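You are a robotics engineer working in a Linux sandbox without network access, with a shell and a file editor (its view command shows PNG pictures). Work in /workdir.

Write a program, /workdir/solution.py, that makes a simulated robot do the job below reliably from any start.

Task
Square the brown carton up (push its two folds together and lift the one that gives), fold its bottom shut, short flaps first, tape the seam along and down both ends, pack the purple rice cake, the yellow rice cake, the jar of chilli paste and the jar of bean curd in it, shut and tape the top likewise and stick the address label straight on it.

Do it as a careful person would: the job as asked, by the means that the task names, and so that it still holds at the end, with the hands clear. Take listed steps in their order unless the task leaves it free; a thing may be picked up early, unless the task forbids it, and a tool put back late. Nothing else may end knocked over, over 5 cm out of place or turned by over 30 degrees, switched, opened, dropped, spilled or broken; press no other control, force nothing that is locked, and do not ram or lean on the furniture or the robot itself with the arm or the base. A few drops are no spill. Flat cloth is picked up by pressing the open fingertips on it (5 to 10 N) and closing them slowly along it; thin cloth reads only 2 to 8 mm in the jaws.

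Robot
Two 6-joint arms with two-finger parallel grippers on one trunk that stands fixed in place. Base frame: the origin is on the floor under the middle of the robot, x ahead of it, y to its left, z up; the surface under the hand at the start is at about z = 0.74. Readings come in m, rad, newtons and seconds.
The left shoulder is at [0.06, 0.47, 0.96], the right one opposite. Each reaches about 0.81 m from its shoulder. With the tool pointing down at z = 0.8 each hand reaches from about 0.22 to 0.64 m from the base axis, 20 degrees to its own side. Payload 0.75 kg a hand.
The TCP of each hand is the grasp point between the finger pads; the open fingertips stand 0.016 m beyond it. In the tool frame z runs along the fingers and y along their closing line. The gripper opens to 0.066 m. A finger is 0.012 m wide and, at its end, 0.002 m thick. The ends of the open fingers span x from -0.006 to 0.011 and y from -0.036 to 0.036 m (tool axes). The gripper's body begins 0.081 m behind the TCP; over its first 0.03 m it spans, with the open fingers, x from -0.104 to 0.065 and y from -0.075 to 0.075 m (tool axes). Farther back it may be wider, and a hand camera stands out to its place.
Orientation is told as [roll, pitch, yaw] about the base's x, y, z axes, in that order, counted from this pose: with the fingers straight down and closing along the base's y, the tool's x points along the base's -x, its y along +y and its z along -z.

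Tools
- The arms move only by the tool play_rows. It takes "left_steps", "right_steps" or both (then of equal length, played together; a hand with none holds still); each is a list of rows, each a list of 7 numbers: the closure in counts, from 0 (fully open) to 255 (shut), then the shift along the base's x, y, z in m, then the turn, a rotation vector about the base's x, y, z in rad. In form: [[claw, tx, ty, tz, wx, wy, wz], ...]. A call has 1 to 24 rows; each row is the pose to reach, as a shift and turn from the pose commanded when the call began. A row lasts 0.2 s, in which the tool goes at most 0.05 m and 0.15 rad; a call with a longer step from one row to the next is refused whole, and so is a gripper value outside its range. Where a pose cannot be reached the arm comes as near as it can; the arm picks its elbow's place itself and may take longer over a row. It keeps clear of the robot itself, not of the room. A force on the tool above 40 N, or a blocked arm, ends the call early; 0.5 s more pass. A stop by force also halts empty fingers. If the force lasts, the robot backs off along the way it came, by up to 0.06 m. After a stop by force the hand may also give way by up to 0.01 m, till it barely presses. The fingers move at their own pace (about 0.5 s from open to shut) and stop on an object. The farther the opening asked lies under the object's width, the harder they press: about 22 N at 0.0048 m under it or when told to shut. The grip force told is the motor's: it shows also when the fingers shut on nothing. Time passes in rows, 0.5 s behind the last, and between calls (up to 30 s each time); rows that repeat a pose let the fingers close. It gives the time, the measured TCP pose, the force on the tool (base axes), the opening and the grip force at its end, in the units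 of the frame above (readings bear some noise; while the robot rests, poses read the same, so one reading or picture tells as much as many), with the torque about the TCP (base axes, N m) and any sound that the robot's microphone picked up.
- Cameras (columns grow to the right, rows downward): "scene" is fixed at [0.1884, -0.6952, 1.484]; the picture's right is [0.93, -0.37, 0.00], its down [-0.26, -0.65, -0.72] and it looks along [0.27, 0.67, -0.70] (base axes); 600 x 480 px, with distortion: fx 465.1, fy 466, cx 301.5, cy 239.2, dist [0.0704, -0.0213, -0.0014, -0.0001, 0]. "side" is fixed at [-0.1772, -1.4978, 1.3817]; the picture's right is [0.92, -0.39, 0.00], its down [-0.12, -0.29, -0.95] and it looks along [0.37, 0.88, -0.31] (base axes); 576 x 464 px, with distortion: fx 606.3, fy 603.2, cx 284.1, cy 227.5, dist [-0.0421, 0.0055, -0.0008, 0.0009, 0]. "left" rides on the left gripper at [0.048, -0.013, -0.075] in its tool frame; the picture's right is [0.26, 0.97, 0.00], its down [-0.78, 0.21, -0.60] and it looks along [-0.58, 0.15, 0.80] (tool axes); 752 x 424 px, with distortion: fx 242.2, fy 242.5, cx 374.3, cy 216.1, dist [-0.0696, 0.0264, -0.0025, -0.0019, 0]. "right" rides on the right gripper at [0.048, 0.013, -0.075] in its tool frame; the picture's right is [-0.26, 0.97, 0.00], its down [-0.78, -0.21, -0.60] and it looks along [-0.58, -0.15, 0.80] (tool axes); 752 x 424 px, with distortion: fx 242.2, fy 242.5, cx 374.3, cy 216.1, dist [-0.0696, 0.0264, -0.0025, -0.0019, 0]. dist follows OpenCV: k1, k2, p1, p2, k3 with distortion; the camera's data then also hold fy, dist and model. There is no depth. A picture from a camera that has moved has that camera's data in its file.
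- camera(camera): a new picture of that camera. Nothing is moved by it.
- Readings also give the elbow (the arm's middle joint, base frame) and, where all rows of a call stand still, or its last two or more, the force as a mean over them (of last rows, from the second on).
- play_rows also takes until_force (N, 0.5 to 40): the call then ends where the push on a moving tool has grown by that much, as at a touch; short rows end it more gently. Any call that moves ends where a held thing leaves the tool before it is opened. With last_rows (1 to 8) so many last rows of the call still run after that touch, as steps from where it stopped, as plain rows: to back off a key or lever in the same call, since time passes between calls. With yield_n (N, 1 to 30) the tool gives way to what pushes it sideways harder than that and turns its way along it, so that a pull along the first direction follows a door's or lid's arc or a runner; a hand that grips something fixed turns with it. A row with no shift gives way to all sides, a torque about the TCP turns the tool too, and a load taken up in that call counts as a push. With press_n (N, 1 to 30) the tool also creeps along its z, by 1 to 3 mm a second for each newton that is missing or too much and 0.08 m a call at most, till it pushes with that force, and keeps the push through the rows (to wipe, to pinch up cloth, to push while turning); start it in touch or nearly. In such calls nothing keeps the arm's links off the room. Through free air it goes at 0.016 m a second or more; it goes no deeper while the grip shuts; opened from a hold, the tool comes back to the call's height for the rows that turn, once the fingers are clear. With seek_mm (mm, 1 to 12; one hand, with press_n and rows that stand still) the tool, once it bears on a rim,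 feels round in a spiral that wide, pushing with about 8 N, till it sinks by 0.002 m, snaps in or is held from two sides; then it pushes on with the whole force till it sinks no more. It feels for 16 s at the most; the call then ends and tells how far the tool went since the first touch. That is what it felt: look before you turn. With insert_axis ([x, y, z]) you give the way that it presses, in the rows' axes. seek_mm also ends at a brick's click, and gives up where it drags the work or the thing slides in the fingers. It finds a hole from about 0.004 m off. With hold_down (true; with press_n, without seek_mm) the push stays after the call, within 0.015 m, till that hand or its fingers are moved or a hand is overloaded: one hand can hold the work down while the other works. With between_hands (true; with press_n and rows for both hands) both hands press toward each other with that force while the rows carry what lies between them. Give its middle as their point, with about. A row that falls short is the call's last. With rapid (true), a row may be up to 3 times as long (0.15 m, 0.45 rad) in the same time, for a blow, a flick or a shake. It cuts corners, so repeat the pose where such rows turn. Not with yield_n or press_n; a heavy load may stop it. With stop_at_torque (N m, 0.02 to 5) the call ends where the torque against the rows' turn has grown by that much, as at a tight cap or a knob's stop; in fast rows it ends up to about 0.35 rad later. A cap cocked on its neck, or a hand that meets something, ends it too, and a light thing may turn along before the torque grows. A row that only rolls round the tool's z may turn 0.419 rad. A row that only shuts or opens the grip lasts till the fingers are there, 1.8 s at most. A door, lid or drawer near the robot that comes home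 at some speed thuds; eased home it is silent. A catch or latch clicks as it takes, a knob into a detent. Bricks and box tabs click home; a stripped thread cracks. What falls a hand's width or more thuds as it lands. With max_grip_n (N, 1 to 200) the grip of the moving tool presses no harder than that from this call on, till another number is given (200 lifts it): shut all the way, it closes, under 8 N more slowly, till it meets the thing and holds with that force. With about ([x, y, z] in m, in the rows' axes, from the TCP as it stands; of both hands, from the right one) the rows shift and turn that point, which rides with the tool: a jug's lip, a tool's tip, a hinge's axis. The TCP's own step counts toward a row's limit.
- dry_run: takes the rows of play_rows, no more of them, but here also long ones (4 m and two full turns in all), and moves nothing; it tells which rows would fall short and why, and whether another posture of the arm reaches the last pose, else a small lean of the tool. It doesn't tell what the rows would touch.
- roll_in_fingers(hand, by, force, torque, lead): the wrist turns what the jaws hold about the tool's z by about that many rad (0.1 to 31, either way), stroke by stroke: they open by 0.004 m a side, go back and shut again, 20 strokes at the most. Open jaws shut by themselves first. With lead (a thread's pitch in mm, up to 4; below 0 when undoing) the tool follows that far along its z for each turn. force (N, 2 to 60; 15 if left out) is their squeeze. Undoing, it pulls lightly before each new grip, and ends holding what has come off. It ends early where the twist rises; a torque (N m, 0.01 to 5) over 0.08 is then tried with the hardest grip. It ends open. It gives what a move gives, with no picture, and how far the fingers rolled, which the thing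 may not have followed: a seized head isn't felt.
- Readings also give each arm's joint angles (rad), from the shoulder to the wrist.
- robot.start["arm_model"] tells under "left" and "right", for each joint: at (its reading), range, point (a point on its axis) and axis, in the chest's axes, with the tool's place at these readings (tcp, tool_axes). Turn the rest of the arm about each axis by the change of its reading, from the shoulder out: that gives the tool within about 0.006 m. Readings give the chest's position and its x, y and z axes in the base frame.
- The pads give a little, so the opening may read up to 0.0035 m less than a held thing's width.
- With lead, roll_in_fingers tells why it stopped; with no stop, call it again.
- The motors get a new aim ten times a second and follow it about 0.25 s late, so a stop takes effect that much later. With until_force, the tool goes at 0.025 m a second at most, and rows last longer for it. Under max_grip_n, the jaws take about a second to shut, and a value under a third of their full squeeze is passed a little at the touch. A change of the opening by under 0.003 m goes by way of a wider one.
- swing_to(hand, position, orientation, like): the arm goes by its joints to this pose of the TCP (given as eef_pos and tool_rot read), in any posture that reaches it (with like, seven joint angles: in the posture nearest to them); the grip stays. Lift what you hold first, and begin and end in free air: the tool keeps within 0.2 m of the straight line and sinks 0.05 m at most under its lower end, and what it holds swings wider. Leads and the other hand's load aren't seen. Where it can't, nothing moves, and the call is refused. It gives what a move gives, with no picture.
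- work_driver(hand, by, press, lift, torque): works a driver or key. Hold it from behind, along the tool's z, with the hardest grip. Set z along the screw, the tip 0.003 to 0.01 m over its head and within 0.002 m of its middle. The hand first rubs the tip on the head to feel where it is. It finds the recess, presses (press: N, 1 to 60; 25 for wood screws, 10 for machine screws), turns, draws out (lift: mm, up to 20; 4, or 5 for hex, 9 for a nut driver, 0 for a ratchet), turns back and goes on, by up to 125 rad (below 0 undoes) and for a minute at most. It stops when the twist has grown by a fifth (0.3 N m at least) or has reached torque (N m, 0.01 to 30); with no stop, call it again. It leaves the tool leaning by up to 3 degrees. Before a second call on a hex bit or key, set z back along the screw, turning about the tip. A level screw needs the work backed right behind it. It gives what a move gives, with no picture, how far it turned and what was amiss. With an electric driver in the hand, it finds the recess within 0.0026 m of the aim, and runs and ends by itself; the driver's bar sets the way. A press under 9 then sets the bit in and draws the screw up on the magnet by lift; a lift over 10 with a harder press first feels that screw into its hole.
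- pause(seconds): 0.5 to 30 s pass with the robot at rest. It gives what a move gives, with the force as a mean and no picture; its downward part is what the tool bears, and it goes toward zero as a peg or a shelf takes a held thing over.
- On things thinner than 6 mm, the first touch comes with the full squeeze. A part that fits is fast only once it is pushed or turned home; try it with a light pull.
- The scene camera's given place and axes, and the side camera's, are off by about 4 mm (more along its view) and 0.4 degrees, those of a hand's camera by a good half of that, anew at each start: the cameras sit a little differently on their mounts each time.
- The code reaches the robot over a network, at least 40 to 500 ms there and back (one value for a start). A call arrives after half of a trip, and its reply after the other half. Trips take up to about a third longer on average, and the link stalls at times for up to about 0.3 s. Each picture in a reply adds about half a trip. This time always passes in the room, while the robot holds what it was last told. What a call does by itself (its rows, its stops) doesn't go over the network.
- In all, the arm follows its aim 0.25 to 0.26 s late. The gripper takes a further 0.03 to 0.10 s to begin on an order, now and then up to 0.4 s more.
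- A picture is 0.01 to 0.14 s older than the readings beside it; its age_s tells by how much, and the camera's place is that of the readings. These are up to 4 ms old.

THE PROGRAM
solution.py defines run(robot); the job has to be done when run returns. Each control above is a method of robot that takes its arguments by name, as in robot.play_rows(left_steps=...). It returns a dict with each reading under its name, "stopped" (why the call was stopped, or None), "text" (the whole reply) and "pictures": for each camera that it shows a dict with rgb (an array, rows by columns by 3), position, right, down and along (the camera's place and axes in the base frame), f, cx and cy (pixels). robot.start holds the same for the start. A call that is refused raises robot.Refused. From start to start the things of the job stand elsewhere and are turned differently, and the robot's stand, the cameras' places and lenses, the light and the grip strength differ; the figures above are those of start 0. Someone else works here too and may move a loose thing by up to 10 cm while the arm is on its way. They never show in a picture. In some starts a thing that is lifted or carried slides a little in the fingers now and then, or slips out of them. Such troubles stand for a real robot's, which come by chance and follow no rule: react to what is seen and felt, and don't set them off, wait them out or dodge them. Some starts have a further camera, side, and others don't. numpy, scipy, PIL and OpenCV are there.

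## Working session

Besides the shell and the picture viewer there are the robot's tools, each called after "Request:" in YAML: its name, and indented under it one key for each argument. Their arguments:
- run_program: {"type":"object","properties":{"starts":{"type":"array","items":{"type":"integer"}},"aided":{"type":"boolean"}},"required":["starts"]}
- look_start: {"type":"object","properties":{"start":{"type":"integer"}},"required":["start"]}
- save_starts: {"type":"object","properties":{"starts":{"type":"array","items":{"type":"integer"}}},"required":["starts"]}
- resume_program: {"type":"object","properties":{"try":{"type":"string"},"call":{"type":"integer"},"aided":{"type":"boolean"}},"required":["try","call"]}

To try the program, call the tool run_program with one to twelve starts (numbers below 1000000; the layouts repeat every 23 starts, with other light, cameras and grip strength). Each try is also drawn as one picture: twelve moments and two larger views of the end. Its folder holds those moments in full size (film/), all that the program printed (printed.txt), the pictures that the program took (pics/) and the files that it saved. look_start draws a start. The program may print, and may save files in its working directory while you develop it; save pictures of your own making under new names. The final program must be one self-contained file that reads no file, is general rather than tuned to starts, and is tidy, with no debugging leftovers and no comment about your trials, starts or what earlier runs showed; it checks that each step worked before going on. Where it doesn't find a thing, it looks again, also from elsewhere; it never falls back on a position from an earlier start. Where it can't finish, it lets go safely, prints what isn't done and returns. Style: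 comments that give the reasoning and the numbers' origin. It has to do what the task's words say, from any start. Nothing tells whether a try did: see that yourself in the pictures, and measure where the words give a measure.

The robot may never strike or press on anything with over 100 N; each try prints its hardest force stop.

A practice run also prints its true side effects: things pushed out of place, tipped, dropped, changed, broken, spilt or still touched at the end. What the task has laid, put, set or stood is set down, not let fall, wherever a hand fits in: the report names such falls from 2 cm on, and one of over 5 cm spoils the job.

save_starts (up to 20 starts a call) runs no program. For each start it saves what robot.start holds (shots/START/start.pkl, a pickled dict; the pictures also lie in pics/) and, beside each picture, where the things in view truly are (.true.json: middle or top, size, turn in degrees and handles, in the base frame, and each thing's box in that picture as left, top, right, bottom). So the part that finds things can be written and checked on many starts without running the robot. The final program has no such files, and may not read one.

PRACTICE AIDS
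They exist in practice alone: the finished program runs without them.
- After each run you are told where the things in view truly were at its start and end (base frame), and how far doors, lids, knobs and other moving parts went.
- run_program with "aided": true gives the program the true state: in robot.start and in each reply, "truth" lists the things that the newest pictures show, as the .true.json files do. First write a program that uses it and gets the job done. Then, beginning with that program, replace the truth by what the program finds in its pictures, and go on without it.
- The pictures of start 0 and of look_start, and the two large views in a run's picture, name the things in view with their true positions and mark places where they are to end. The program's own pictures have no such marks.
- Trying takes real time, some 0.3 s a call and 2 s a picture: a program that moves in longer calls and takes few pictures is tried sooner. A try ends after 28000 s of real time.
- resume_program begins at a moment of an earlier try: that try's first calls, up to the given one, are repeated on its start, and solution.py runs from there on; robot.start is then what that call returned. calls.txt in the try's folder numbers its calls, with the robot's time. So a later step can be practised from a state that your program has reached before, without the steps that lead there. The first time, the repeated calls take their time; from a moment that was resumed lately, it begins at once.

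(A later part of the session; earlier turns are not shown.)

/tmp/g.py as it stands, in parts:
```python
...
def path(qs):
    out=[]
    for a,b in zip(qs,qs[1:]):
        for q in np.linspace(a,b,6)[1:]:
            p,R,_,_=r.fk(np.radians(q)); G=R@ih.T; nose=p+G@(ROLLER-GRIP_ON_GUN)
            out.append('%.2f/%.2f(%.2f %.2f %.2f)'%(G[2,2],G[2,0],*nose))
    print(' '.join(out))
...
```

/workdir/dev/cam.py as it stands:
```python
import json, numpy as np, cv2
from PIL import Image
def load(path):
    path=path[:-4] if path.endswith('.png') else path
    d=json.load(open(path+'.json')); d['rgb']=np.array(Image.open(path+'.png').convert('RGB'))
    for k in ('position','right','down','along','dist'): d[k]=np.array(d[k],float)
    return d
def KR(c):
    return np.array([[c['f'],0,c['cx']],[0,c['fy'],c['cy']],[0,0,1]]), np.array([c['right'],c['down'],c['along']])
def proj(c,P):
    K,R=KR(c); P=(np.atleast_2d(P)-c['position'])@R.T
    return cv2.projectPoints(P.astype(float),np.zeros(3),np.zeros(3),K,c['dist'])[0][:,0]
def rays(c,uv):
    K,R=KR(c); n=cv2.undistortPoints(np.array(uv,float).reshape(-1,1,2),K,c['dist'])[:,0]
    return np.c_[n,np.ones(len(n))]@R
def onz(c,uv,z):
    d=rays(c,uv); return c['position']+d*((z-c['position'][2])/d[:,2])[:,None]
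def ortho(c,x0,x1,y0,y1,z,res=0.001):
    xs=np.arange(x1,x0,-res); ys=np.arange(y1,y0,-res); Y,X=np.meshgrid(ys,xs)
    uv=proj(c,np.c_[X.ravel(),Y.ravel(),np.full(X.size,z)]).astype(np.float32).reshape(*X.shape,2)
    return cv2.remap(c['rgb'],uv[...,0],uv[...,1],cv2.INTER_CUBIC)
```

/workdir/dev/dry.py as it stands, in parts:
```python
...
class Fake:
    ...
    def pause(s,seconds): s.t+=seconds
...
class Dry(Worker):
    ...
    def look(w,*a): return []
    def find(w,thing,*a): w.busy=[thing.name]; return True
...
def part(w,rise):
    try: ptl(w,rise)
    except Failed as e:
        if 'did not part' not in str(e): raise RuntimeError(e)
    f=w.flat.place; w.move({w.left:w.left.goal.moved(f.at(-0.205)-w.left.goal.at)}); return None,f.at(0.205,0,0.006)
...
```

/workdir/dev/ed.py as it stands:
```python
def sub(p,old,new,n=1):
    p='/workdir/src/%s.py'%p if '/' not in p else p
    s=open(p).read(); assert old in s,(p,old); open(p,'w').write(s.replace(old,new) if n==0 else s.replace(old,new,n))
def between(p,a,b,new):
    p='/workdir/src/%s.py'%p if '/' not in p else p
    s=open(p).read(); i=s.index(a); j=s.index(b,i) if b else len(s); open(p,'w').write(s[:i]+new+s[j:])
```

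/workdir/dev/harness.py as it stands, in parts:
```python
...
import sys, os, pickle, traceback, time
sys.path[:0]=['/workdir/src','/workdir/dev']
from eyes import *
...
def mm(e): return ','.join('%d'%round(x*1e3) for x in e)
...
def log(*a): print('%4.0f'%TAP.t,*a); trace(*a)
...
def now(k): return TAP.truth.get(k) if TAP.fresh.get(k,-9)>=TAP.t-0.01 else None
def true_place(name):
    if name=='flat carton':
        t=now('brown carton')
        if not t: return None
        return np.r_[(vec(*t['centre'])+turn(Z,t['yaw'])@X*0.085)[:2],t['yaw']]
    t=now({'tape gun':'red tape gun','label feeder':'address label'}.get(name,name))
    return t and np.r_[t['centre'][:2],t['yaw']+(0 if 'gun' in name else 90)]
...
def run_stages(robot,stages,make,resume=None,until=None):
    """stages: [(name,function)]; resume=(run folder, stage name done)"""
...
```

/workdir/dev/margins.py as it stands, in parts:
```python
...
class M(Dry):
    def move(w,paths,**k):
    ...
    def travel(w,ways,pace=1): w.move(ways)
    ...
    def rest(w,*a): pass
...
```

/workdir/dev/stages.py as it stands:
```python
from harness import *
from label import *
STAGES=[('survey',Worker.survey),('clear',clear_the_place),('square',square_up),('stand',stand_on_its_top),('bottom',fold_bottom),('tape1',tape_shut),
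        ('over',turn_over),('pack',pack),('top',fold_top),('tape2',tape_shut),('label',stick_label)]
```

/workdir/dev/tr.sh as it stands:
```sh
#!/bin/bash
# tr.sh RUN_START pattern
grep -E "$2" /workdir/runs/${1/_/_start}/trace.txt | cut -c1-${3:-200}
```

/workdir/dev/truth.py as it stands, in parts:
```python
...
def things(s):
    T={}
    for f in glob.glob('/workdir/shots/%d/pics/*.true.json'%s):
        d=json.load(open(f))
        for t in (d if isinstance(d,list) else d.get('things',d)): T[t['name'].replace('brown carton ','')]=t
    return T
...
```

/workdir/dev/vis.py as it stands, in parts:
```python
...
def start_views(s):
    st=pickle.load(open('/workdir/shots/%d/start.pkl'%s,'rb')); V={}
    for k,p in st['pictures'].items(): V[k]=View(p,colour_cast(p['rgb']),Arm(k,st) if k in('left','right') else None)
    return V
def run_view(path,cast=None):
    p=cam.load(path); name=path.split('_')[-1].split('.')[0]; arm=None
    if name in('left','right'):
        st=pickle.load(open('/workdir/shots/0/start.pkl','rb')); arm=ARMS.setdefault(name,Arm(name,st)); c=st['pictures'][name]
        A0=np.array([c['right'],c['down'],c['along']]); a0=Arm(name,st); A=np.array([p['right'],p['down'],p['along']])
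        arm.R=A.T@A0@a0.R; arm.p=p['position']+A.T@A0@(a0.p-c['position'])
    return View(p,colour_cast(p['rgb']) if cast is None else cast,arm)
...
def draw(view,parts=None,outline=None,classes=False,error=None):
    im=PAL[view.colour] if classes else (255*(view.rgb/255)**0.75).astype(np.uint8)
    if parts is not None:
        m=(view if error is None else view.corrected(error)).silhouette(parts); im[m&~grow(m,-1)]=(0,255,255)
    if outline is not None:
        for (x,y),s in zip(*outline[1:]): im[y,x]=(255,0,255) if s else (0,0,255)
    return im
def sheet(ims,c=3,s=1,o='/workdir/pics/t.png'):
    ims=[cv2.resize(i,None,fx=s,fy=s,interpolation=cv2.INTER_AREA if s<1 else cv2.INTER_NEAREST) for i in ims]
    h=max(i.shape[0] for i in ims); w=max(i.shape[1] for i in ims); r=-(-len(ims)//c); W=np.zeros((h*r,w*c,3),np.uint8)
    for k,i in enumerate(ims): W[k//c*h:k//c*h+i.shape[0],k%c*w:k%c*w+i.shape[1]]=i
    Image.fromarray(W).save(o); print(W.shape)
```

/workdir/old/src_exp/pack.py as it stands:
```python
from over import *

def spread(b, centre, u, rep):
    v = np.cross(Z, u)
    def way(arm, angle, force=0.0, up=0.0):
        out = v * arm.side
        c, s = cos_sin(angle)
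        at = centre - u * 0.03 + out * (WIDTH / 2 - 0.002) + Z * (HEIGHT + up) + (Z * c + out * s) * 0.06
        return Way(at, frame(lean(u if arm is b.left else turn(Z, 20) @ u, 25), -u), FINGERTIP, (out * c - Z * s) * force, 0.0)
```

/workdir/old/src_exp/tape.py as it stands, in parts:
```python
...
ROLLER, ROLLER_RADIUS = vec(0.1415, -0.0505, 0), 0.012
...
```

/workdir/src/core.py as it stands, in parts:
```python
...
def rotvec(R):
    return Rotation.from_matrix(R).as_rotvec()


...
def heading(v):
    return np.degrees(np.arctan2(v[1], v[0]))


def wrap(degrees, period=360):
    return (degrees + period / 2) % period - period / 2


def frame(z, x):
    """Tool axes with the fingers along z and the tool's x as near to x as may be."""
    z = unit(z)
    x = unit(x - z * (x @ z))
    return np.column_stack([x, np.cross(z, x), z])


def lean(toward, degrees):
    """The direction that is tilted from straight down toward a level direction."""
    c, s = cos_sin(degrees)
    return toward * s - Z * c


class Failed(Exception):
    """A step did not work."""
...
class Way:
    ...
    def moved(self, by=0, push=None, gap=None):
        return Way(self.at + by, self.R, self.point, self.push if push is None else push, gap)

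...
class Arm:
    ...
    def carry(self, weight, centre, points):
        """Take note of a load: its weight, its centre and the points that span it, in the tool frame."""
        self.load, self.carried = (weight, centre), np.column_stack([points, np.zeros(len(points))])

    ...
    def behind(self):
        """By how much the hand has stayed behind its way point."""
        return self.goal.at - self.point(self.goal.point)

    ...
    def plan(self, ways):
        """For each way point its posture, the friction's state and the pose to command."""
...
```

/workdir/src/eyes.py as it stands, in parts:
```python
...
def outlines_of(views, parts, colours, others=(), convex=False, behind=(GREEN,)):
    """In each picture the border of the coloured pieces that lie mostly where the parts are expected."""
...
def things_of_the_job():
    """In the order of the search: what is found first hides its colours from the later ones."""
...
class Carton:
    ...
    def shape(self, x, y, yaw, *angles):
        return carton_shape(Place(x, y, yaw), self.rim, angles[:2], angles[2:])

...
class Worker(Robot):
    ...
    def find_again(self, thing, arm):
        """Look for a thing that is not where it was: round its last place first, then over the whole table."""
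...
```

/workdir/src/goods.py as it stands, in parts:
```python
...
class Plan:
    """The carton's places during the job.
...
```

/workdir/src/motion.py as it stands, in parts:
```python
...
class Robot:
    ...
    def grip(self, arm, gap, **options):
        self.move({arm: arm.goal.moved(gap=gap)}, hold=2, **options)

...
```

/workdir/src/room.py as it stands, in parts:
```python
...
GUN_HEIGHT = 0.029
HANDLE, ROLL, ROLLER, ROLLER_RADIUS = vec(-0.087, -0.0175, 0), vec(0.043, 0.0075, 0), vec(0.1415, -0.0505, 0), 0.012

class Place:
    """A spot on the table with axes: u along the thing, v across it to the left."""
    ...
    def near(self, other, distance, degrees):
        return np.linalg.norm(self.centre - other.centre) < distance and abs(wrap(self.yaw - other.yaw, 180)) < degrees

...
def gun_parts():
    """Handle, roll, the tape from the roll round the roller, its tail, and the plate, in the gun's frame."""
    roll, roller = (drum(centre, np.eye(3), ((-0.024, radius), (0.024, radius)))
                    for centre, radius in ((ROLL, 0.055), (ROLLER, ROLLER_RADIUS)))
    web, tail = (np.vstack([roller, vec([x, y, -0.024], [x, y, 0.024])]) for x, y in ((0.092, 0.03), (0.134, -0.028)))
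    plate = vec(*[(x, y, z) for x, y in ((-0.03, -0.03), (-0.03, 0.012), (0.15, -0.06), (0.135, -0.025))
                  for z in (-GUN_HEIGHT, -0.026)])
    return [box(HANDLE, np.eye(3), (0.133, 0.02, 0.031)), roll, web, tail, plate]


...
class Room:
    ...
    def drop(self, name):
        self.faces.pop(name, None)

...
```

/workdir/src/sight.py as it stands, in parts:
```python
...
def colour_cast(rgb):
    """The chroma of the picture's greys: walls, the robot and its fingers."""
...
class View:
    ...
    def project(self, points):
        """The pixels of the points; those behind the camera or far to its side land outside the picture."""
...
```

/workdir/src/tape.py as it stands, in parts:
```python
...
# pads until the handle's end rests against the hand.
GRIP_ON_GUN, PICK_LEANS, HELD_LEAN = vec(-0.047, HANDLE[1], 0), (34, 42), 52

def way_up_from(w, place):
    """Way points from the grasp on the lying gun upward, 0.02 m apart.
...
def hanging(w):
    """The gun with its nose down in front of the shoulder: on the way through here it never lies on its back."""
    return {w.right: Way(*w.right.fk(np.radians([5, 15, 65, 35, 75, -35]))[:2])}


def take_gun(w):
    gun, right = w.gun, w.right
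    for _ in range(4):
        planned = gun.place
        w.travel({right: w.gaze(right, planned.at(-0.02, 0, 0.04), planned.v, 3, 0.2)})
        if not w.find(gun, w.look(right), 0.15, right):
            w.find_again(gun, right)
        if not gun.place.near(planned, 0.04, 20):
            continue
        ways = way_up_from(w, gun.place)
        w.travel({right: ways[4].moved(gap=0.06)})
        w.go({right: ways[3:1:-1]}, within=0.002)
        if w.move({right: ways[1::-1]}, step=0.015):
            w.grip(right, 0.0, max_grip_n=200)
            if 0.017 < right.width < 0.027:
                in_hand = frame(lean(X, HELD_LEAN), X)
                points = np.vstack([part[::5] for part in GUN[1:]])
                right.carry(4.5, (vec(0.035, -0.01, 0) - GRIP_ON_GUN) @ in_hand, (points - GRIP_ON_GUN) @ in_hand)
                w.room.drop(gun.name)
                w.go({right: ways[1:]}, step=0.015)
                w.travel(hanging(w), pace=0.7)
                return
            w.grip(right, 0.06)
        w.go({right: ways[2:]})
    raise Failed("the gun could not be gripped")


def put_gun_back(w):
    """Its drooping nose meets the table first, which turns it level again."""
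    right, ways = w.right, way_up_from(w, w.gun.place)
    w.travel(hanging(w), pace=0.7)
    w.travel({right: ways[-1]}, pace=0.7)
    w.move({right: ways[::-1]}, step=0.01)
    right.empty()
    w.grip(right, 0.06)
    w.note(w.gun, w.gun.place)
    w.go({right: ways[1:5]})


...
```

View /workdir/pics/t.png

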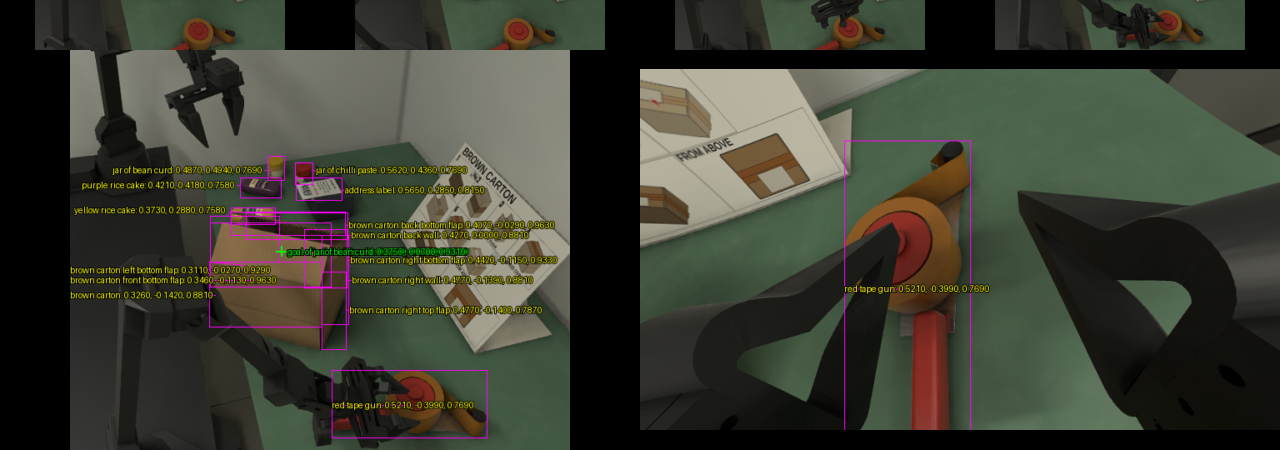

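```bash
cd /workdir; cat > /tmp/a.py <<'E'
import sys; sys.path[:0]=['dev','src']
from stages import *
from vis import *
d='runs/069_start3/pics/'
cast=colour_cast(cam.load(d+'000_right.png')['rgb'])
gun=things_of_the_job()[1]; ims=[]
for n,g in (('196',(0.48,-0.434,8)),('247',(0.521,-0.399,-10))):
    v=run_view(d+n+'_right.png',cast); arm=v.mount
    p=Place(*g)
    for k in range(2):
        f=gun.fit([v],p,(),arm); p=Place(*f.values)
    print(n,f.values,f.errors[arm]*[57,57,57,1e3,1e3,1e3],f.support,f.agreement,'tcp',arm.p)
    o=outlines_of([v],f.parts,gun.colours)[0]
    ims.append(draw(v,f.parts,o,error=f.errors[arm]))
sheet(ims,1,1.3)
E
python3 /tmp/a.py; python3 -c "
import sys; sys.path[:0]=['dev']
from truth import things
print({k:v for k,v in things(3).items() if 'gun' in k})"; sed -n 1,15p dev/truth.py
```

```text
196 [ 0.467 -0.444  7.771] [ 3.149 -0.182  0.576  0.008  0.011 -1.911] 135 0.8333333333333334 tcp [ 0.429 -0.491  0.976]
247 [ 0.514 -0.38  -6.4  ] [-2.839  0.454 -0.2    0.002 -0.002 -4.708] 76 0.8 tcp [ 0.504 -0.441  0.873]
(1102, 978, 3)
{}
import json,glob,numpy as np
def things(s):
    T={}
    for f in glob.glob('/workdir/shots/%d/pics/*.true.json'%s):
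        d=json.load(open(f))
        for t in (d if isinstance(d,list) else d.get('things',d)): T[t['name'].replace('brown carton ','')]=t
    return T
def flat(T):
    """left fold (xy) and u of the flat carton"""
    for k,off in (('brown carton',0.12),('back wall',0.29),('left wall',0.085),('right wall',0.325)):
        if k in T:
            t=T[k]
            if 'yaw' in t: a=np.radians(t['yaw']); u=np.array([np.cos(a),np.sin(a)])
            else: u=np.array([-t['axis'][1],t['axis'][0]]); u=u/np.linalg.norm(u)
            return np.array(t['centre'][:2])-u*off,u
```

View /workdir/pics/t.png

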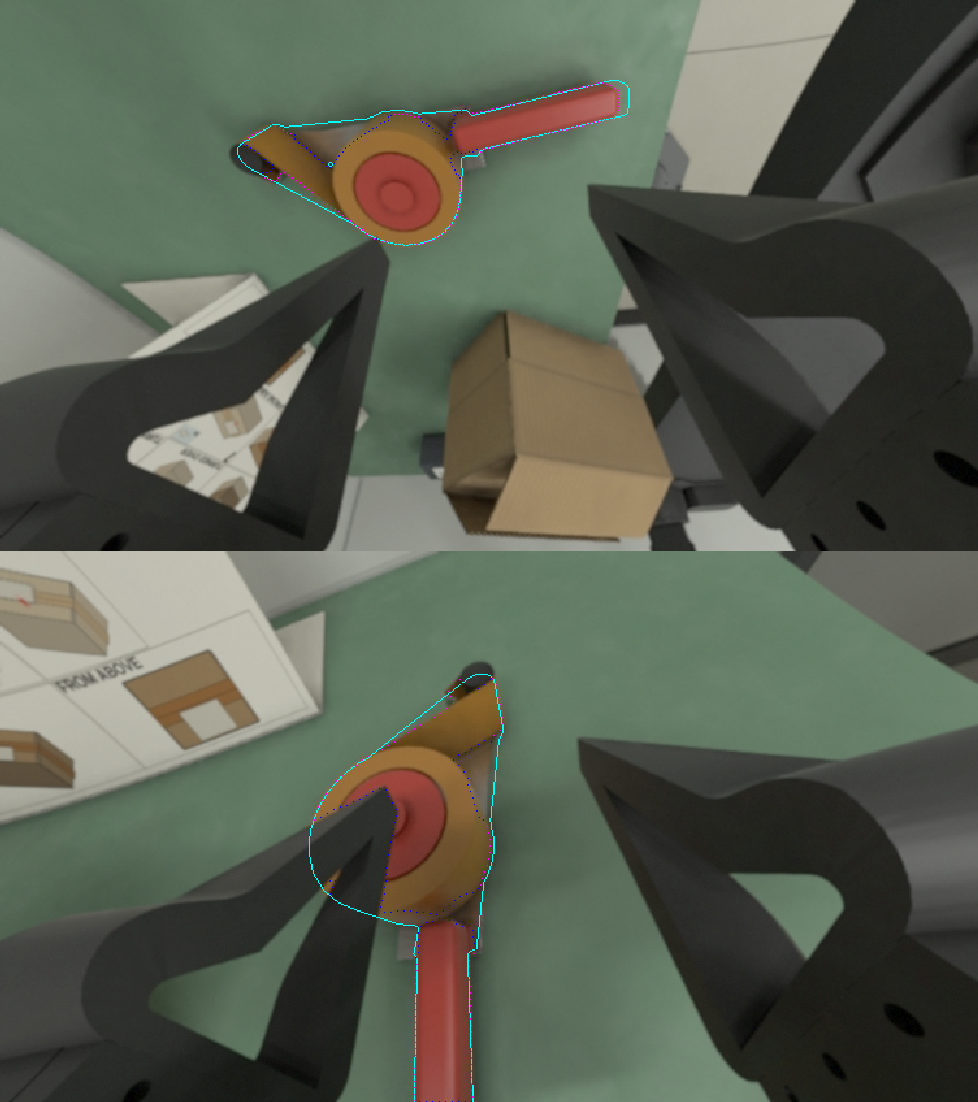

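```bash
cd /workdir; for r in 069_16 069_4 068_16 068_0; do dev/tr.sh $r 'find tape' 100; python3 dev/show.py $r | tr ' ' '\n' | tail -8 | tr '\n' ' '; echo; done; cat > /tmp/a.py <<'E'
import sys; sys.path[:0]=['dev','src']
from stages import *
from vis import *
from truth import things
# mean picture of the gun from the scene cameras, laid on planes in its own frame
rows=[]
for z in (0.044,0.055):
    acc=[]
    for s in range(26):
        T=things(s); g=T.get('red tape gun')
        if not g: continue
        v=start_views(s)['scene']; P=Place(*g['centre'][:2],g['yaw'])
        G=np.stack(np.meshgrid(np.arange(-0.18,0.18,0.0004),np.arange(0.08,-0.08,-0.0004),z),-1)[:,:,0]
        pts=P.centre+G@P.axes.T; px=v.project(pts)
        if px.min()<0 or px[:,1].max()>v.rgb.shape[0]: continue
        im=cv2.remap(v.rgb,px[:,0].reshape(G.shape[:2]).astype(np.float32),px[:,1].reshape(G.shape[:2]).astype(np.float32),cv2.INTER_LINEAR).astype(float); acc.append(im/im.mean()*120)
    im=np.clip(np.median(acc,axis=0),0,255).astype(np.uint8); print(len(acc),g)
    for x in np.arange(-0.16,0.17,0.02): cv2.line(im,(int((x+0.18)/0.0004),0),(int((x+0.18)/0.0004),400),(255,255,255) if abs(x)<1e-6 else (0,255,255),1)
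    for y in np.arange(-0.06,0.07,0.02): cv2.line(im,(0,int((0.08-y)/0.0004)),(900,int((0.08-y)/0.0004)),(255,255,255) if abs(y)<1e-6 else (0,255,255),1)
    rows.append(im)
sheet(rows,1,1)
E
python3 /tmp/a.py
```

```text
   5 find tape gun [ 0.43 -0.42 11.77] err 5,10,2 455/0.92
 247 find tape gun [ 0.42 -0.42 10.56] err -5,4,1 171/0.87
172s 173l 174r 176s 177r 231s 232l 233r 
   6 find tape gun [ 0.44 -0.4  26.79] err -2,12,2 561/0.97
 291 find tape gun [ 0.44 -0.41 26.21] err -3,1,1 231/0.90
187s 188l 189r 191s 192r 249s 250l 251r 
120l 121r 130s 131l 132r 133s 134l 135r 
229l 230r 242s 243l 244r 254s 255l 256r 
1 {'name': 'red tape gun', 'centre': [0.474, -0.486, 0.769], 'size': [0.307, 0.125, 0.058], 'yaw': -4.0, 'tilt': 0, 'foot_top_z': [0.74, 0.798], 'handles': [[0.38, -0.497, 0.769]]}
1 {'name': 'red tape gun', 'centre': [0.474, -0.486, 0.769], 'size': [0.307, 0.125, 0.058], 'yaw': -4.0, 'tilt': 0, 'foot_top_z': [0.74, 0.798], 'handles': [[0.38, -0.497, 0.769]]}
(800, 900, 3)grep: /workdir/runs/068_start16/trace.txt: No such file or directory
grep: /workdir/runs/068_start0/trace.txt: No such file or directory
```

View /workdir/pics/t.png

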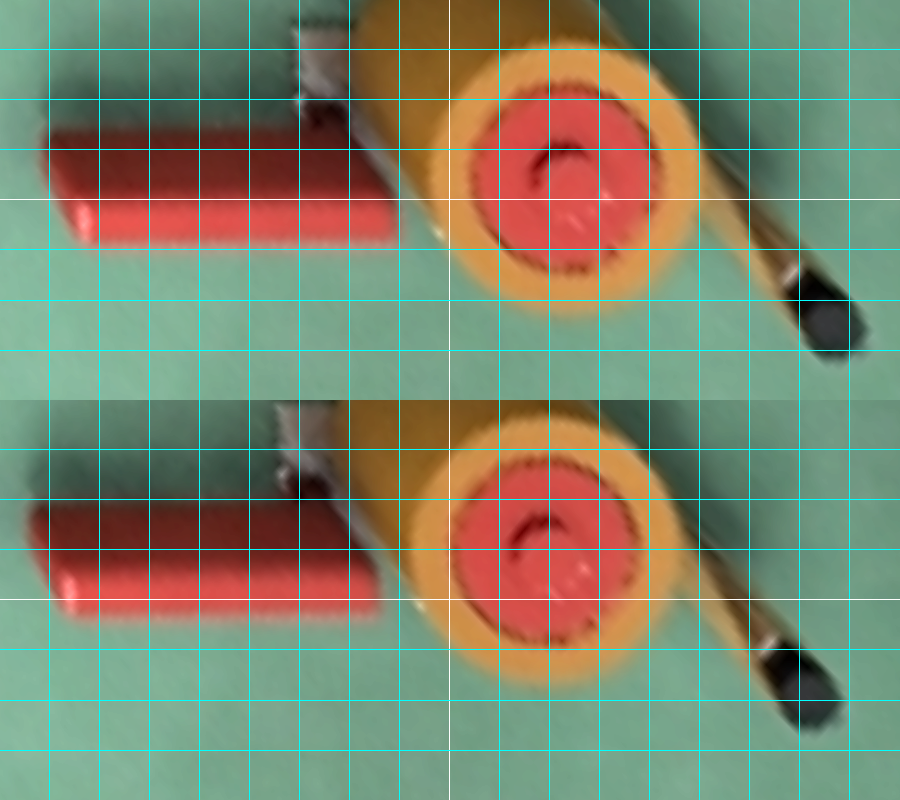

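```bash
cd /workdir
python3 - <<'E'
import sys; sys.path[:0]=['dev']
from ed import *
sub('room','vec(0.043, 0.0075, 0), vec(0.1415','vec(0.036, 0.0075, 0), vec(0.1415') if False else None
E
cat dev/ed.py
```

```text
def sub(p,old,new,n=1):
    p='/workdir/src/%s.py'%p if '/' not in p else p
    s=open(p).read(); assert old in s,(p,old); open(p,'w').write(s.replace(old,new) if n==0 else s.replace(old,new,n))
def between(p,a,b,new):
    p='/workdir/src/%s.py'%p if '/' not in p else p
    s=open(p).read(); i=s.index(a); j=s.index(b,i) if b else len(s); open(p,'w').write(s[:i]+new+s[j:])
```

```bash
cd /workdir; python3 - <<'E'
import sys; sys.path[:0]=['dev']
from ed import *
sub('room','vec(0.043, 0.0075, 0), vec(0.1415','vec(0.036, 0.0075, 0), vec(0.1415')
sub('room','((0.092, 0.03), (0.134, -0.028))','((0.08, 0.04), (0.131, -0.028))')
sub('tape','vec(-0.047, HANDLE[1], 0), (34, 42), 52','vec(-0.05, HANDLE[1], 0), (34, 42), 52')
between('tape','def take_gun(w):','def put_gun_back','''def gun_in_hand(arm, lean, x, z):
    """The gun's origin and axes when the fingers hold it at (x, z) with that lean."""
    axes = arm.R @ frame(globals()["lean"](X, lean), X).T
    return arm.p - axes @ vec(x, HANDLE[1], z), axes


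def see_gun_in_hand(w):
    """Measure how the gun sits between the pads, from the outline of its roll in that hand's picture."""
    right, view = w.right, w.view("right")

    def shape(*seat):
        origin, axes = gun_in_hand(right, *seat)
        return [origin + points @ axes.T for points in GUN[:4]]

    seat = vec(HELD_LEAN, GRIP_ON_GUN[0], 0)
    for _ in range(2):
        fit = Fit(shape, seat, (8, 0.008, 0.005), outlines_of([view], shape(*seat), (RED, ORANGE)))
        seat = fit.values
    w.seat = seat
    return fit


def take_gun(w):
    gun, right = w.gun, w.right
    for _ in range(6):
        planned = gun.place
        ways = way_up_from(w, planned)
        w.travel({right: ways[4].moved(gap=0.06)})
        if not w.find(gun, [w.view("right", right)], 0.15, right):
            w.find_again(gun, right)
        if not gun.place.near(planned, 0.015, 6):
            continue
        w.go({right: way_up_from(w, gun.place)[2].moved(Z * 0.01)}, within=0.002)
        w.find(gun, [w.view("right", right)], 0.03, right)
        ways = way_up_from(w, gun.place)
        w.go({right: ways[2]}, within=0.002)
        if w.move({right: ways[1]}, step=0.01) and right.behind()[2] > -0.008 and w.move({right: ways[0]}, step=0.01):
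            w.move({right: ways[0].moved(gap=0.0)}, hold=4, max_grip_n=10)
            if 0.017 < right.width < 0.027:
                in_hand = frame(lean(X, HELD_LEAN), X)
                points = np.vstack([part[::5] for part in GUN[1:]])
                right.carry(4.5, (vec(0.035, -0.01, 0) - GRIP_ON_GUN) @ in_hand, (points - GRIP_ON_GUN) @ in_hand)
                w.room.drop(gun.name)
                w.go({right: ways[1:]}, step=0.015)
                w.grip(right, 0.0, max_grip_n=200)
                see_gun_in_hand(w)
                w.travel(hanging(w), pace=0.7)
                return
            w.grip(right, 0.06)
        w.go({right: ways[2:]})
    raise Failed("the gun could not be gripped")


''')
E
cat >> dev/harness.py <<'E'
def true_gun(w,seat=None):
    """the gun's true origin and axes from the truth, near to the hand's reading"""
    import tape
    g=now('red tape gun')
    if not g: return None
    c=vec(*g['centre']); h=vec(*g['handles'][0])-c; G0=tape.gun_in_hand(w.right,*(seat if seat is not None else (52,-0.05,0)))[1]
    def pose(x): return rot(x[:3])@G0@rot(Y*x[3])
    def f(x):
        G=pose(x)
        return np.r_[(G@vec(-0.093,-0.0175,0)-h)/0.0006,(np.degrees(np.arccos(G[2,2]))-g['tilt'])/0.4,wrap(heading(G[:,0])-g['yaw'])*np.hypot(*G[:2,0])/0.4,x[:3]/0.06,x[3]/0.5]
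    return c,pose(least_squares(f,np.zeros(4)).x)
def gun_report(w,tag=''):
    import tape
    t=true_gun(w); a=w.right
    if t is None: return log(tag,'no truth')
    c,G=t; p,R=G.T@(a.p-c),G.T@a.R; o,A=tape.gun_in_hand(a,*w.seat)
    log(tag,'seat %.0f %s'%(w.seat[0],mm(w.seat[1:])),'true %.0f %s'%(np.degrees(np.arctan2(R[0,2],-R[2,2])),mm(p)),'roller err',mm(o+A@ROLLER-c-G@ROLLER),'rot',np.degrees(rotvec(A@G.T)).round())
E
cat > solution.py <<'E'
import sys; sys.path.insert(0,'/workdir/dev')
from stages import *
import tape
def test(w):
    w.plan=Plan(w)
    see=tape.see_gun_in_hand
    def logged(w):
        f=see(w); gun_report(w,'%d/%.2f'%(f.support,f.agreement)); return f
    tape.see_gun_in_hand=logged
    take_gun(w)
    w.robot.pause(seconds=10)
    logged(w)
    put_gun_back(w)
    w.rest(w.right); w.look(w.right); log('back',true_place('tape gun'),w.plan.gun.values)
def run(robot):
    run_stages(robot,[STAGES[0],('gun',test)],Worker)
E
JOLT=1 python3 -c "
import sys; sys.path[:0]=['dev']
from stages import *"
```

```text
(no output)
```

Request:
run_program:
  starts: [3,2,7,11]
  aided: true

```text
start 3: the program ran to its end; ended at 87 s after 35 calls; force stops 0; side effects: none; picture: runs/070_start3/film.png
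truly, at the start (base frame, m): brown carton middle [0.46, -0.015, 0.742], turned -90.0 degrees; purple rice cake middle [0.385, 0.185, 0.758], turned -87.0 degrees; brown carton inside top [0.41, -0.015, 0.828], turned -90.0 degrees; yellow rice cake middle [0.373, 0.288, 0.758], turned 73.0 degrees; jar of chilli paste middle [0.515, 0.172, 0.769], turned -90.0 degrees; jar of bean curd middle [0.663, 0.153, 0.769], turned -59.0 degrees; address label middle [0.565, 0.285, 0.815], turned -90.0 degrees; brown carton front bottom flap middle [0.361, -0.015, 0.742], turned to 0.0 degrees (shut 90.0, open 0.0); brown carton left bottom flap middle [0.365, 0.02, 0.749], turned to 0.0 degrees (shut 90.0, open 0.0); brown carton back bottom flap middle [0.361, -0.185, 0.752], turned to 0.0 degrees (shut 90.0, open 0.0); label feeder middle [0.591, 0.285, 0.777], turned -90.0 degrees; brown carton right bottom flap middle [0.365, -0.22, 0.745], turned to -0.0 degrees (shut 90.0, open 0.0); brown carton left wall middle [0.46, 0.02, 0.749], turned to 2.0 degrees (shut 90.0, open 0.0); brown carton back wall middle [0.46, -0.185, 0.752], turned to 178.0 degrees (shut 90.0, open 0.0); brown carton right wall middle [0.46, -0.22, 0.745], turned to 2.0 degrees (shut 90.0, open 0.0); brown carton front top flap middle [0.559, -0.015, 0.742], turned to 0.0 degrees (shut 90.0, open 0.0)
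truly, at the end (base frame, m): purple rice cake middle [0.385, 0.185, 0.758], turned -87.0 degrees; brown carton inside top [0.41, -0.015, 0.828], turned -90.0 degrees; yellow rice cake middle [0.373, 0.288, 0.758], turned 73.0 degrees; jar of chilli paste middle [0.515, 0.172, 0.769], turned -90.0 degrees; jar of bean curd middle [0.663, 0.153, 0.769], turned -59.0 degrees; address label middle [0.565, 0.285, 0.815], turned -90.0 degrees; red tape gun middle [0.478, -0.425, 0.769], turned 11.0 degrees; brown carton right bottom flap middle [0.365, -0.22, 0.745], turned to -0.0 degrees (shut 90.0, open 0.0); brown carton back bottom flap middle [0.361, -0.185, 0.752], turned to 0.0 degrees (shut 90.0, open 0.0); brown carton right wall middle [0.46, -0.22, 0.745], turned to 2.0 degrees (shut 90.0, open 0.0); brown carton back wall middle [0.46, -0.185, 0.752], turned to 178.0 degrees (shut 90.0, open 0.0); label feeder middle [0.591, 0.285, 0.777], turned -90.0 degrees
truly, parts that move: brown carton front bottom flap turns from 90 (shut) to 0 (open) degrees: 0 at the start, 0 to 0 on the way, 0 at the end; brown carton left bottom flap turns from 90 (shut) to 0 (open) degrees: 0 at the start, 0 to 0 on the way, 0 at the end; brown carton back bottom flap turns from 90 (shut) to 0 (open) degrees: 0 at the start, 0 to 0 on the way, 0 at the end; brown carton right bottom flap turns from 90 (shut) to 0 (open) degrees: -0 at the start, -0 to -0 on the way, -0 at the end; brown carton left wall turns from 90 (shut) to 0 (open) degrees: 2 at the start, 2 to 2 on the way, 2 at the end; brown carton back wall turns from 90 (shut) to 0 (open) degrees: 178 at the start, 178 to 178 on the way, 178 at the end; brown carton right wall turns from 90 (shut) to 0 (open) degrees: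 2 at the start, 2 to 2 on the way, 2 at the end; brown carton front top flap turns from 90 (shut) to 0 (open) degrees: 0 at the start, 0 to 0 on the way, 0 at the end
survey@7   22 find tape gun [ 0.47 -0.41 13.61] err 0,16,4 91/0.82
  24 find tape gun [ 0.47 -0.4  13.78] err 0,22,4 104/0.81
  27 find tape gun [ 0.47 -0.4  13.9 ] err 0,22,4 129/0.96
  40 65/0.65 seat 50 -49,-7 true 52 -47,2,-5 roller err -3,29,10 rot [ 0. -2.  3.]
  61 19/0.68 seat 59 -40,-14 true 56 -40,-19,-3 roller err 0,0,-2 rot [ 1. -3. -1.]
  86 back [ 0.478 -0.425 11.   ] [ 0.471 -0.442  8.193]
gun@35

start 2: the program ran to its end; ended at 95 s after 37 calls; force stops 0; side effects: none; picture: runs/070_start2/film.png
truly, at the start (base frame, m): brown carton middle [0.395, -0.072, 0.742], turned -88.0 degrees; purple rice cake middle [0.24, 0.118, 0.758], turned -81.0 degrees; brown carton inside top [0.346, -0.074, 0.828], turned -88.0 degrees; yellow rice cake middle [0.298, 0.314, 0.758], turned -73.0 degrees; jar of chilli paste middle [0.257, 0.216, 0.769], turned 61.0 degrees; jar of bean curd middle [0.562, 0.224, 0.769], turned -27.0 degrees; address label middle [0.411, 0.146, 0.815], turned -73.0 degrees; red tape gun middle [0.474, -0.486, 0.769], turned -4.0 degrees; label feeder middle [0.436, 0.154, 0.777], turned -73.0 degrees; brown carton right wall middle [0.401, -0.277, 0.745], turned to 2.0 degrees (shut 90.0, open 0.0); brown carton right bottom flap middle [0.307, -0.28, 0.745], turned to -0.0 degrees (shut 90.0, open 0.0); brown carton back wall middle [0.4, -0.242, 0.752], turned to 178.0 degrees (shut 90.0, open 0.0); brown carton right top flap middle [0.496, -0.274, 0.745], turned to -0.0 degrees (shut 90.0, open 0.0); brown carton back bottom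 flap middle [0.302, -0.245, 0.752], turned to 0.0 degrees (shut 90.0, open 0.0); brown carton back top flap middle [0.499, -0.239, 0.752], turned to 0.0 degrees (shut 90.0, open 0.0)
truly, at the end (base frame, m): brown carton middle [0.395, -0.072, 0.742], turned -88.0 degrees; purple rice cake middle [0.24, 0.118, 0.758], turned -81.0 degrees; brown carton inside top [0.346, -0.074, 0.828], turned -88.0 degrees; yellow rice cake middle [0.298, 0.314, 0.758], turned -73.0 degrees; jar of chilli paste middle [0.257, 0.216, 0.769], turned 61.0 degrees; jar of bean curd middle [0.562, 0.224, 0.769], turned -27.0 degrees; address label middle [0.411, 0.146, 0.815], turned -73.0 degrees; brown carton right bottom flap middle [0.307, -0.28, 0.745], turned to -0.0 degrees (shut 90.0, open 0.0); brown carton back bottom flap middle [0.302, -0.245, 0.752], turned to 0.0 degrees (shut 90.0, open 0.0); brown carton right wall middle [0.401, -0.277, 0.745], turned to 2.0 degrees (shut 90.0, open 0.0); red tape gun middle [0.475, -0.481, 0.769], turned 0.0 degrees; brown carton back wall middle [0.4, -0.242, 0.752], turned to 178.0 degrees (shut 90.0, open 0.0); brown carton right top flap middle [0.496, -0.274, 0.745], turned to -0.0 degrees (shut 90.0, open 0.0); brown carton back top flap middle [0.499, -0.239, 0.752], turned to 0.0 degrees (shut 90.0, open 0.0); label feeder middle [0.436, 0.154, 0.777], turned -73.0 degrees
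truly, parts that move: brown carton right wall turns from 90 (shut) to 0 (open) degrees: 2 at the start, 2 to 2 on the way, 2 at the end; brown carton right bottom flap turns from 90 (shut) to 0 (open) degrees: -0 at the start, -0 to -0 on the way, -0 at the end; brown carton back wall turns from 90 (shut) to 0 (open) degrees: 178 at the start, 178 to 178 on the way, 178 at the end; brown carton right top flap turns from 90 (shut) to 0 (open) degrees: -0 at the start, -0 to -0 on the way, -0 at the end; brown carton back bottom flap turns from 90 (shut) to 0 (open) degrees: 0 at the start, 0 to 0 on the way, 0 at the end; brown carton back top flap turns from 90 (shut) to 0 (open) degrees: 0 at the start, 0 to 0 on the way, 0 at the end; brown carton front bottom flap turns from 90 (shut) to 0 (open) degrees: 0 at the start, 0 to 0 on the way, 0 at the end; brown carton left bottom flap turns from 90 (shut) to 0 (open) degrees: 0 at the start, 0 to 0 on the way, 0 at the end
survey@7   46 45/0.43 seat 44 -38,-3 true 55 -57,-20,-3 roller err -25,-6,34 rot [ -0. -11.  -1.]
  67 14/0.61 seat 62 -38,-6 true 54 -50,-18,3 roller err 13,6,13 rot [ 5. -6. -1.]
  94 back [ 0.475 -0.481  0.   ] [ 0.492 -0.494 -2.248]
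gun@37

start 7: the program ran to its end; ended at 85 s after 38 calls; force stops 0; side effects: none; picture: runs/070_start7/film.png
truly, at the start (base frame, m): brown carton middle [0.352, -0.092, 0.742], turned -92.0 degrees; purple rice cake middle [0.267, 0.124, 0.758], turned -99.0 degrees; brown carton inside top [0.303, -0.09, 0.828], turned -92.0 degrees; yellow rice cake middle [0.291, 0.342, 0.758], turned 54.0 degrees; jar of chilli paste middle [0.501, 0.131, 0.769], turned 159.0 degrees; jar of bean curd middle [0.57, 0.014, 0.769], turned -18.0 degrees; address label middle [0.454, 0.284, 0.815], turned -119.0 degrees; brown carton left wall middle [0.353, -0.057, 0.749], turned to 2.0 degrees (shut 90.0, open 0.0); brown carton left bottom flap middle [0.258, -0.054, 0.749], turned to 0.0 degrees (shut 90.0, open 0.0); brown carton front bottom flap middle [0.253, -0.089, 0.742], turned to 0.0 degrees (shut 90.0, open 0.0); brown carton left top flap middle [0.448, -0.059, 0.749], turned to 0.0 degrees (shut 90.0, open 0.0); brown carton front top flap middle [0.451, -0.094, 0.742], turned to 0.0 degrees (shut 90.0, open 0.0); brown carton back wall middle [0.348, -0.262, 0.752], turned to 178.0 degrees (shut 90.0, open 0.0); brown carton back bottom flap middle [0.249, -0.259, 0.752], turned to 0.0 degrees (shut 90.0, open 0.0); brown carton back top flap middle [0.447, -0.264, 0.752], turned to 0.0 degrees (shut 90.0, open 0.0); brown carton right wall middle [0.347, -0.297, 0.745], turned to 2.0 degrees (shut 90.0, open 0.0)
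truly, at the end (base frame, m): brown carton middle [0.352, -0.092, 0.742], turned -92.0 degrees; purple rice cake middle [0.267, 0.124, 0.758], turned -99.0 degrees; brown carton inside top [0.303, -0.09, 0.828], turned -92.0 degrees; yellow rice cake middle [0.291, 0.342, 0.758], turned 54.0 degrees; jar of chilli paste middle [0.501, 0.131, 0.769], turned 159.0 degrees; jar of bean curd middle [0.57, 0.014, 0.769], turned -18.0 degrees; address label middle [0.454, 0.284, 0.815], turned -119.0 degrees; brown carton right wall middle [0.347, -0.297, 0.745], turned to 2.0 degrees (shut 90.0, open 0.0); brown carton right bottom flap middle [0.252, -0.294, 0.745], turned to -0.0 degrees (shut 90.0, open 0.0); brown carton back wall middle [0.348, -0.262, 0.752], turned to 178.0 degrees (shut 90.0, open 0.0); brown carton back bottom flap middle [0.249, -0.259, 0.752], turned to 0.0 degrees (shut 90.0, open 0.0); red tape gun middle [0.46, -0.501, 0.769], turned 30.0 degrees; brown carton right top flap middle [0.442, -0.299, 0.745], turned to -0.0 degrees (shut 90.0, open 0.0); brown carton back top flap middle [0.447, -0.264, 0.752], turned to 0.0 degrees (shut 90.0, open 0.0); label feeder middle [0.476, 0.271, 0.777], turned -119.0 degrees
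truly, parts that move: brown carton left wall turns from 90 (shut) to 0 (open) degrees: 2 at the start, 2 to 2 on the way, 2 at the end; brown carton left bottom flap turns from 90 (shut) to 0 (open) degrees: 0 at the start, 0 to 0 on the way, 0 at the end; brown carton front bottom flap turns from 90 (shut) to 0 (open) degrees: 0 at the start, 0 to 0 on the way, 0 at the end; brown carton left top flap turns from 90 (shut) to 0 (open) degrees: 0 at the start, 0 to 0 on the way, 0 at the end; brown carton front top flap turns from 90 (shut) to 0 (open) degrees: 0 at the start, 0 to 0 on the way, 0 at the end; brown carton back wall turns from 90 (shut) to 0 (open) degrees: 178 at the start, 178 to 178 on the way, 178 at the end; brown carton back bottom flap turns from 90 (shut) to 0 (open) degrees: 0 at the start, 0 to 0 on the way, 0 at the end; brown carton back top flap turns from 90 (shut) to 0 (open) degrees: 0 at the start, 0 to 0 on the way, 0 at the end
survey@7   20 find tape gun [ 0.47 -0.49 29.7 ] err 14,6,2 123/0.85
  23 find tape gun [ 0.47 -0.49 30.33] err 8,10,2 96/0.77
  42 66/0.58 seat 54 -48,-10 true 53 -41,-15,-4 roller err 4,8,3 rot [-0.  1.  1.]
  62 11/0.55 seat 61 -37,-16 true 53 -43,-17,-7 roller err 12,10,7 rot [ 6. -5. -3.]
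  85 back [ 0.46  -0.501 30.   ] [ 0.462 -0.486 25.506]
gun@38

start 11: the program ran to its end; ended at 88 s after 36 calls; force stops 0; side effects: none; picture: runs/070_start11/film.png
truly, at the start (base frame, m): purple rice cake middle [0.327, 0.215, 0.758], turned 73.0 degrees; brown carton inside top [0.307, -0.025, 0.828], turned -72.0 degrees; yellow rice cake middle [0.289, 0.351, 0.758], turned 104.0 degrees; jar of chilli paste middle [0.463, 0.211, 0.769], turned 165.0 degrees; jar of bean curd middle [0.542, 0.175, 0.769], turned 178.0 degrees; address label middle [0.523, 0.341, 0.815], turned -84.0 degrees; brown carton left wall middle [0.344, 0.023, 0.749], turned to 2.0 degrees (shut 90.0, open 0.0); brown carton left top flap middle [0.434, 0.052, 0.749], turned to 0.0 degrees (shut 90.0, open 0.0); brown carton left bottom flap middle [0.253, -0.005, 0.749], turned to 0.0 degrees (shut 90.0, open 0.0); brown carton front top flap middle [0.449, 0.02, 0.742], turned to 0.0 degrees (shut 90.0, open 0.0); brown carton front bottom flap middle [0.26, -0.04, 0.742], turned to 0.0 degrees (shut 90.0, open 0.0); label feeder middle [0.549, 0.343, 0.777], turned -84.0 degrees; brown carton back wall middle [0.406, -0.172, 0.752], turned to 178.0 degrees (shut 90.0, open 0.0); brown carton back top flap middle [0.5, -0.142, 0.752], turned to 0.0 degrees (shut 90.0, open 0.0); brown carton back bottom flap middle [0.312, -0.202, 0.752], turned to 0.0 degrees (shut 90.0, open 0.0); brown carton right wall middle [0.417, -0.206, 0.745], turned to 2.0 degrees (shut 90.0, open 0.0)
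truly, at the end (base frame, m): brown carton middle [0.354, -0.01, 0.742], turned -72.0 degrees; purple rice cake middle [0.327, 0.215, 0.758], turned 73.0 degrees; brown carton inside top [0.307, -0.025, 0.828], turned -72.0 degrees; yellow rice cake middle [0.289, 0.351, 0.758], turned 104.0 degrees; jar of chilli paste middle [0.463, 0.211, 0.769], turned 165.0 degrees; jar of bean curd middle [0.542, 0.175, 0.769], turned 178.0 degrees; address label middle [0.523, 0.341, 0.815], turned -84.0 degrees; brown carton right bottom flap middle [0.326, -0.234, 0.745], turned to -0.0 degrees (shut 90.0, open 0.0); brown carton back bottom flap middle [0.312, -0.202, 0.752], turned to 0.0 degrees (shut 90.0, open 0.0); red tape gun middle [0.503, -0.35, 0.769], turned 3.0 degrees; brown carton right wall middle [0.417, -0.206, 0.745], turned to 2.0 degrees (shut 90.0, open 0.0); brown carton back wall middle [0.406, -0.172, 0.752], turned to 178.0 degrees (shut 90.0, open 0.0); label feeder middle [0.549, 0.343, 0.777], turned -84.0 degrees
truly, parts that move: brown carton left wall turns from 90 (shut) to 0 (open) degrees: 2 at the start, 2 to 2 on the way, 2 at the end; brown carton left top flap turns from 90 (shut) to 0 (open) degrees: 0 at the start, 0 to 0 on the way, 0 at the end; brown carton left bottom flap turns from 90 (shut) to 0 (open) degrees: 0 at the start, 0 to 0 on the way, 0 at the end; brown carton front top flap turns from 90 (shut) to 0 (open) degrees: 0 at the start, 0 to 0 on the way, 0 at the end; brown carton front bottom flap turns from 90 (shut) to 0 (open) degrees: 0 at the start, 0 to 0 on the way, 0 at the end; brown carton back wall turns from 90 (shut) to 0 (open) degrees: 178 at the start, 178 to 178 on the way, 178 at the end; brown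 carton back top flap turns from 90 (shut) to 0 (open) degrees: 0 at the start, 0 to 0 on the way, 0 at the end; brown carton back bottom flap turns from 90 (shut) to 0 (open) degrees: 0 at the start, 0 to 0 on the way, 0 at the end
survey@7   22 find tape gun [ 0.5  -0.34  5.09] err 6,14,4 86/0.74
  24 find tape gun [ 0.5  -0.33  4.87] err 4,17,4 98/0.79
  28 find tape gun [ 0.5  -0.33  4.88] err 6,17,4 131/0.94
  41 40/0.41 seat 55 -48,-8 true 54 -44,-1,-1 roller err 4,26,3 rot [0. 1. 3.]
  62 11/0.69 seat 62 -37,-13 true 56 -34,-18,-4 roller err 10,5,-4 rot [ 3. -5. -2.]
  88 back [ 0.503 -0.35   3.   ] [ 0.506 -0.354 -0.239]
gun@36
```

```bash
cd /workdir; cat > /tmp/a.py <<'E'
import sys; sys.path[:0]=['dev','src']
from stages import *
from vis import *
import tape
ims=[]
for r in ('070_start3','070_start2'):
  d='runs/%s/pics/'%r; cast=colour_cast(cam.load(d+'000_right.png')['rgb'])
  fs=sorted(glob.glob(d+'*_right.png'))
  for f in fs[-3:-1]:
    v=run_view(f,cast); arm=v.mount
    o,A=tape.gun_in_hand(arm,54,-0.047,-0.003); parts=[o+p@A.T for p in GUN[:4]]
    ims+=[draw(v,parts),draw(v,classes=True)]
sheet(ims,2,0.7)
E
python3 /tmp/a.py
```

```text
(1188, 1052, 3)
```

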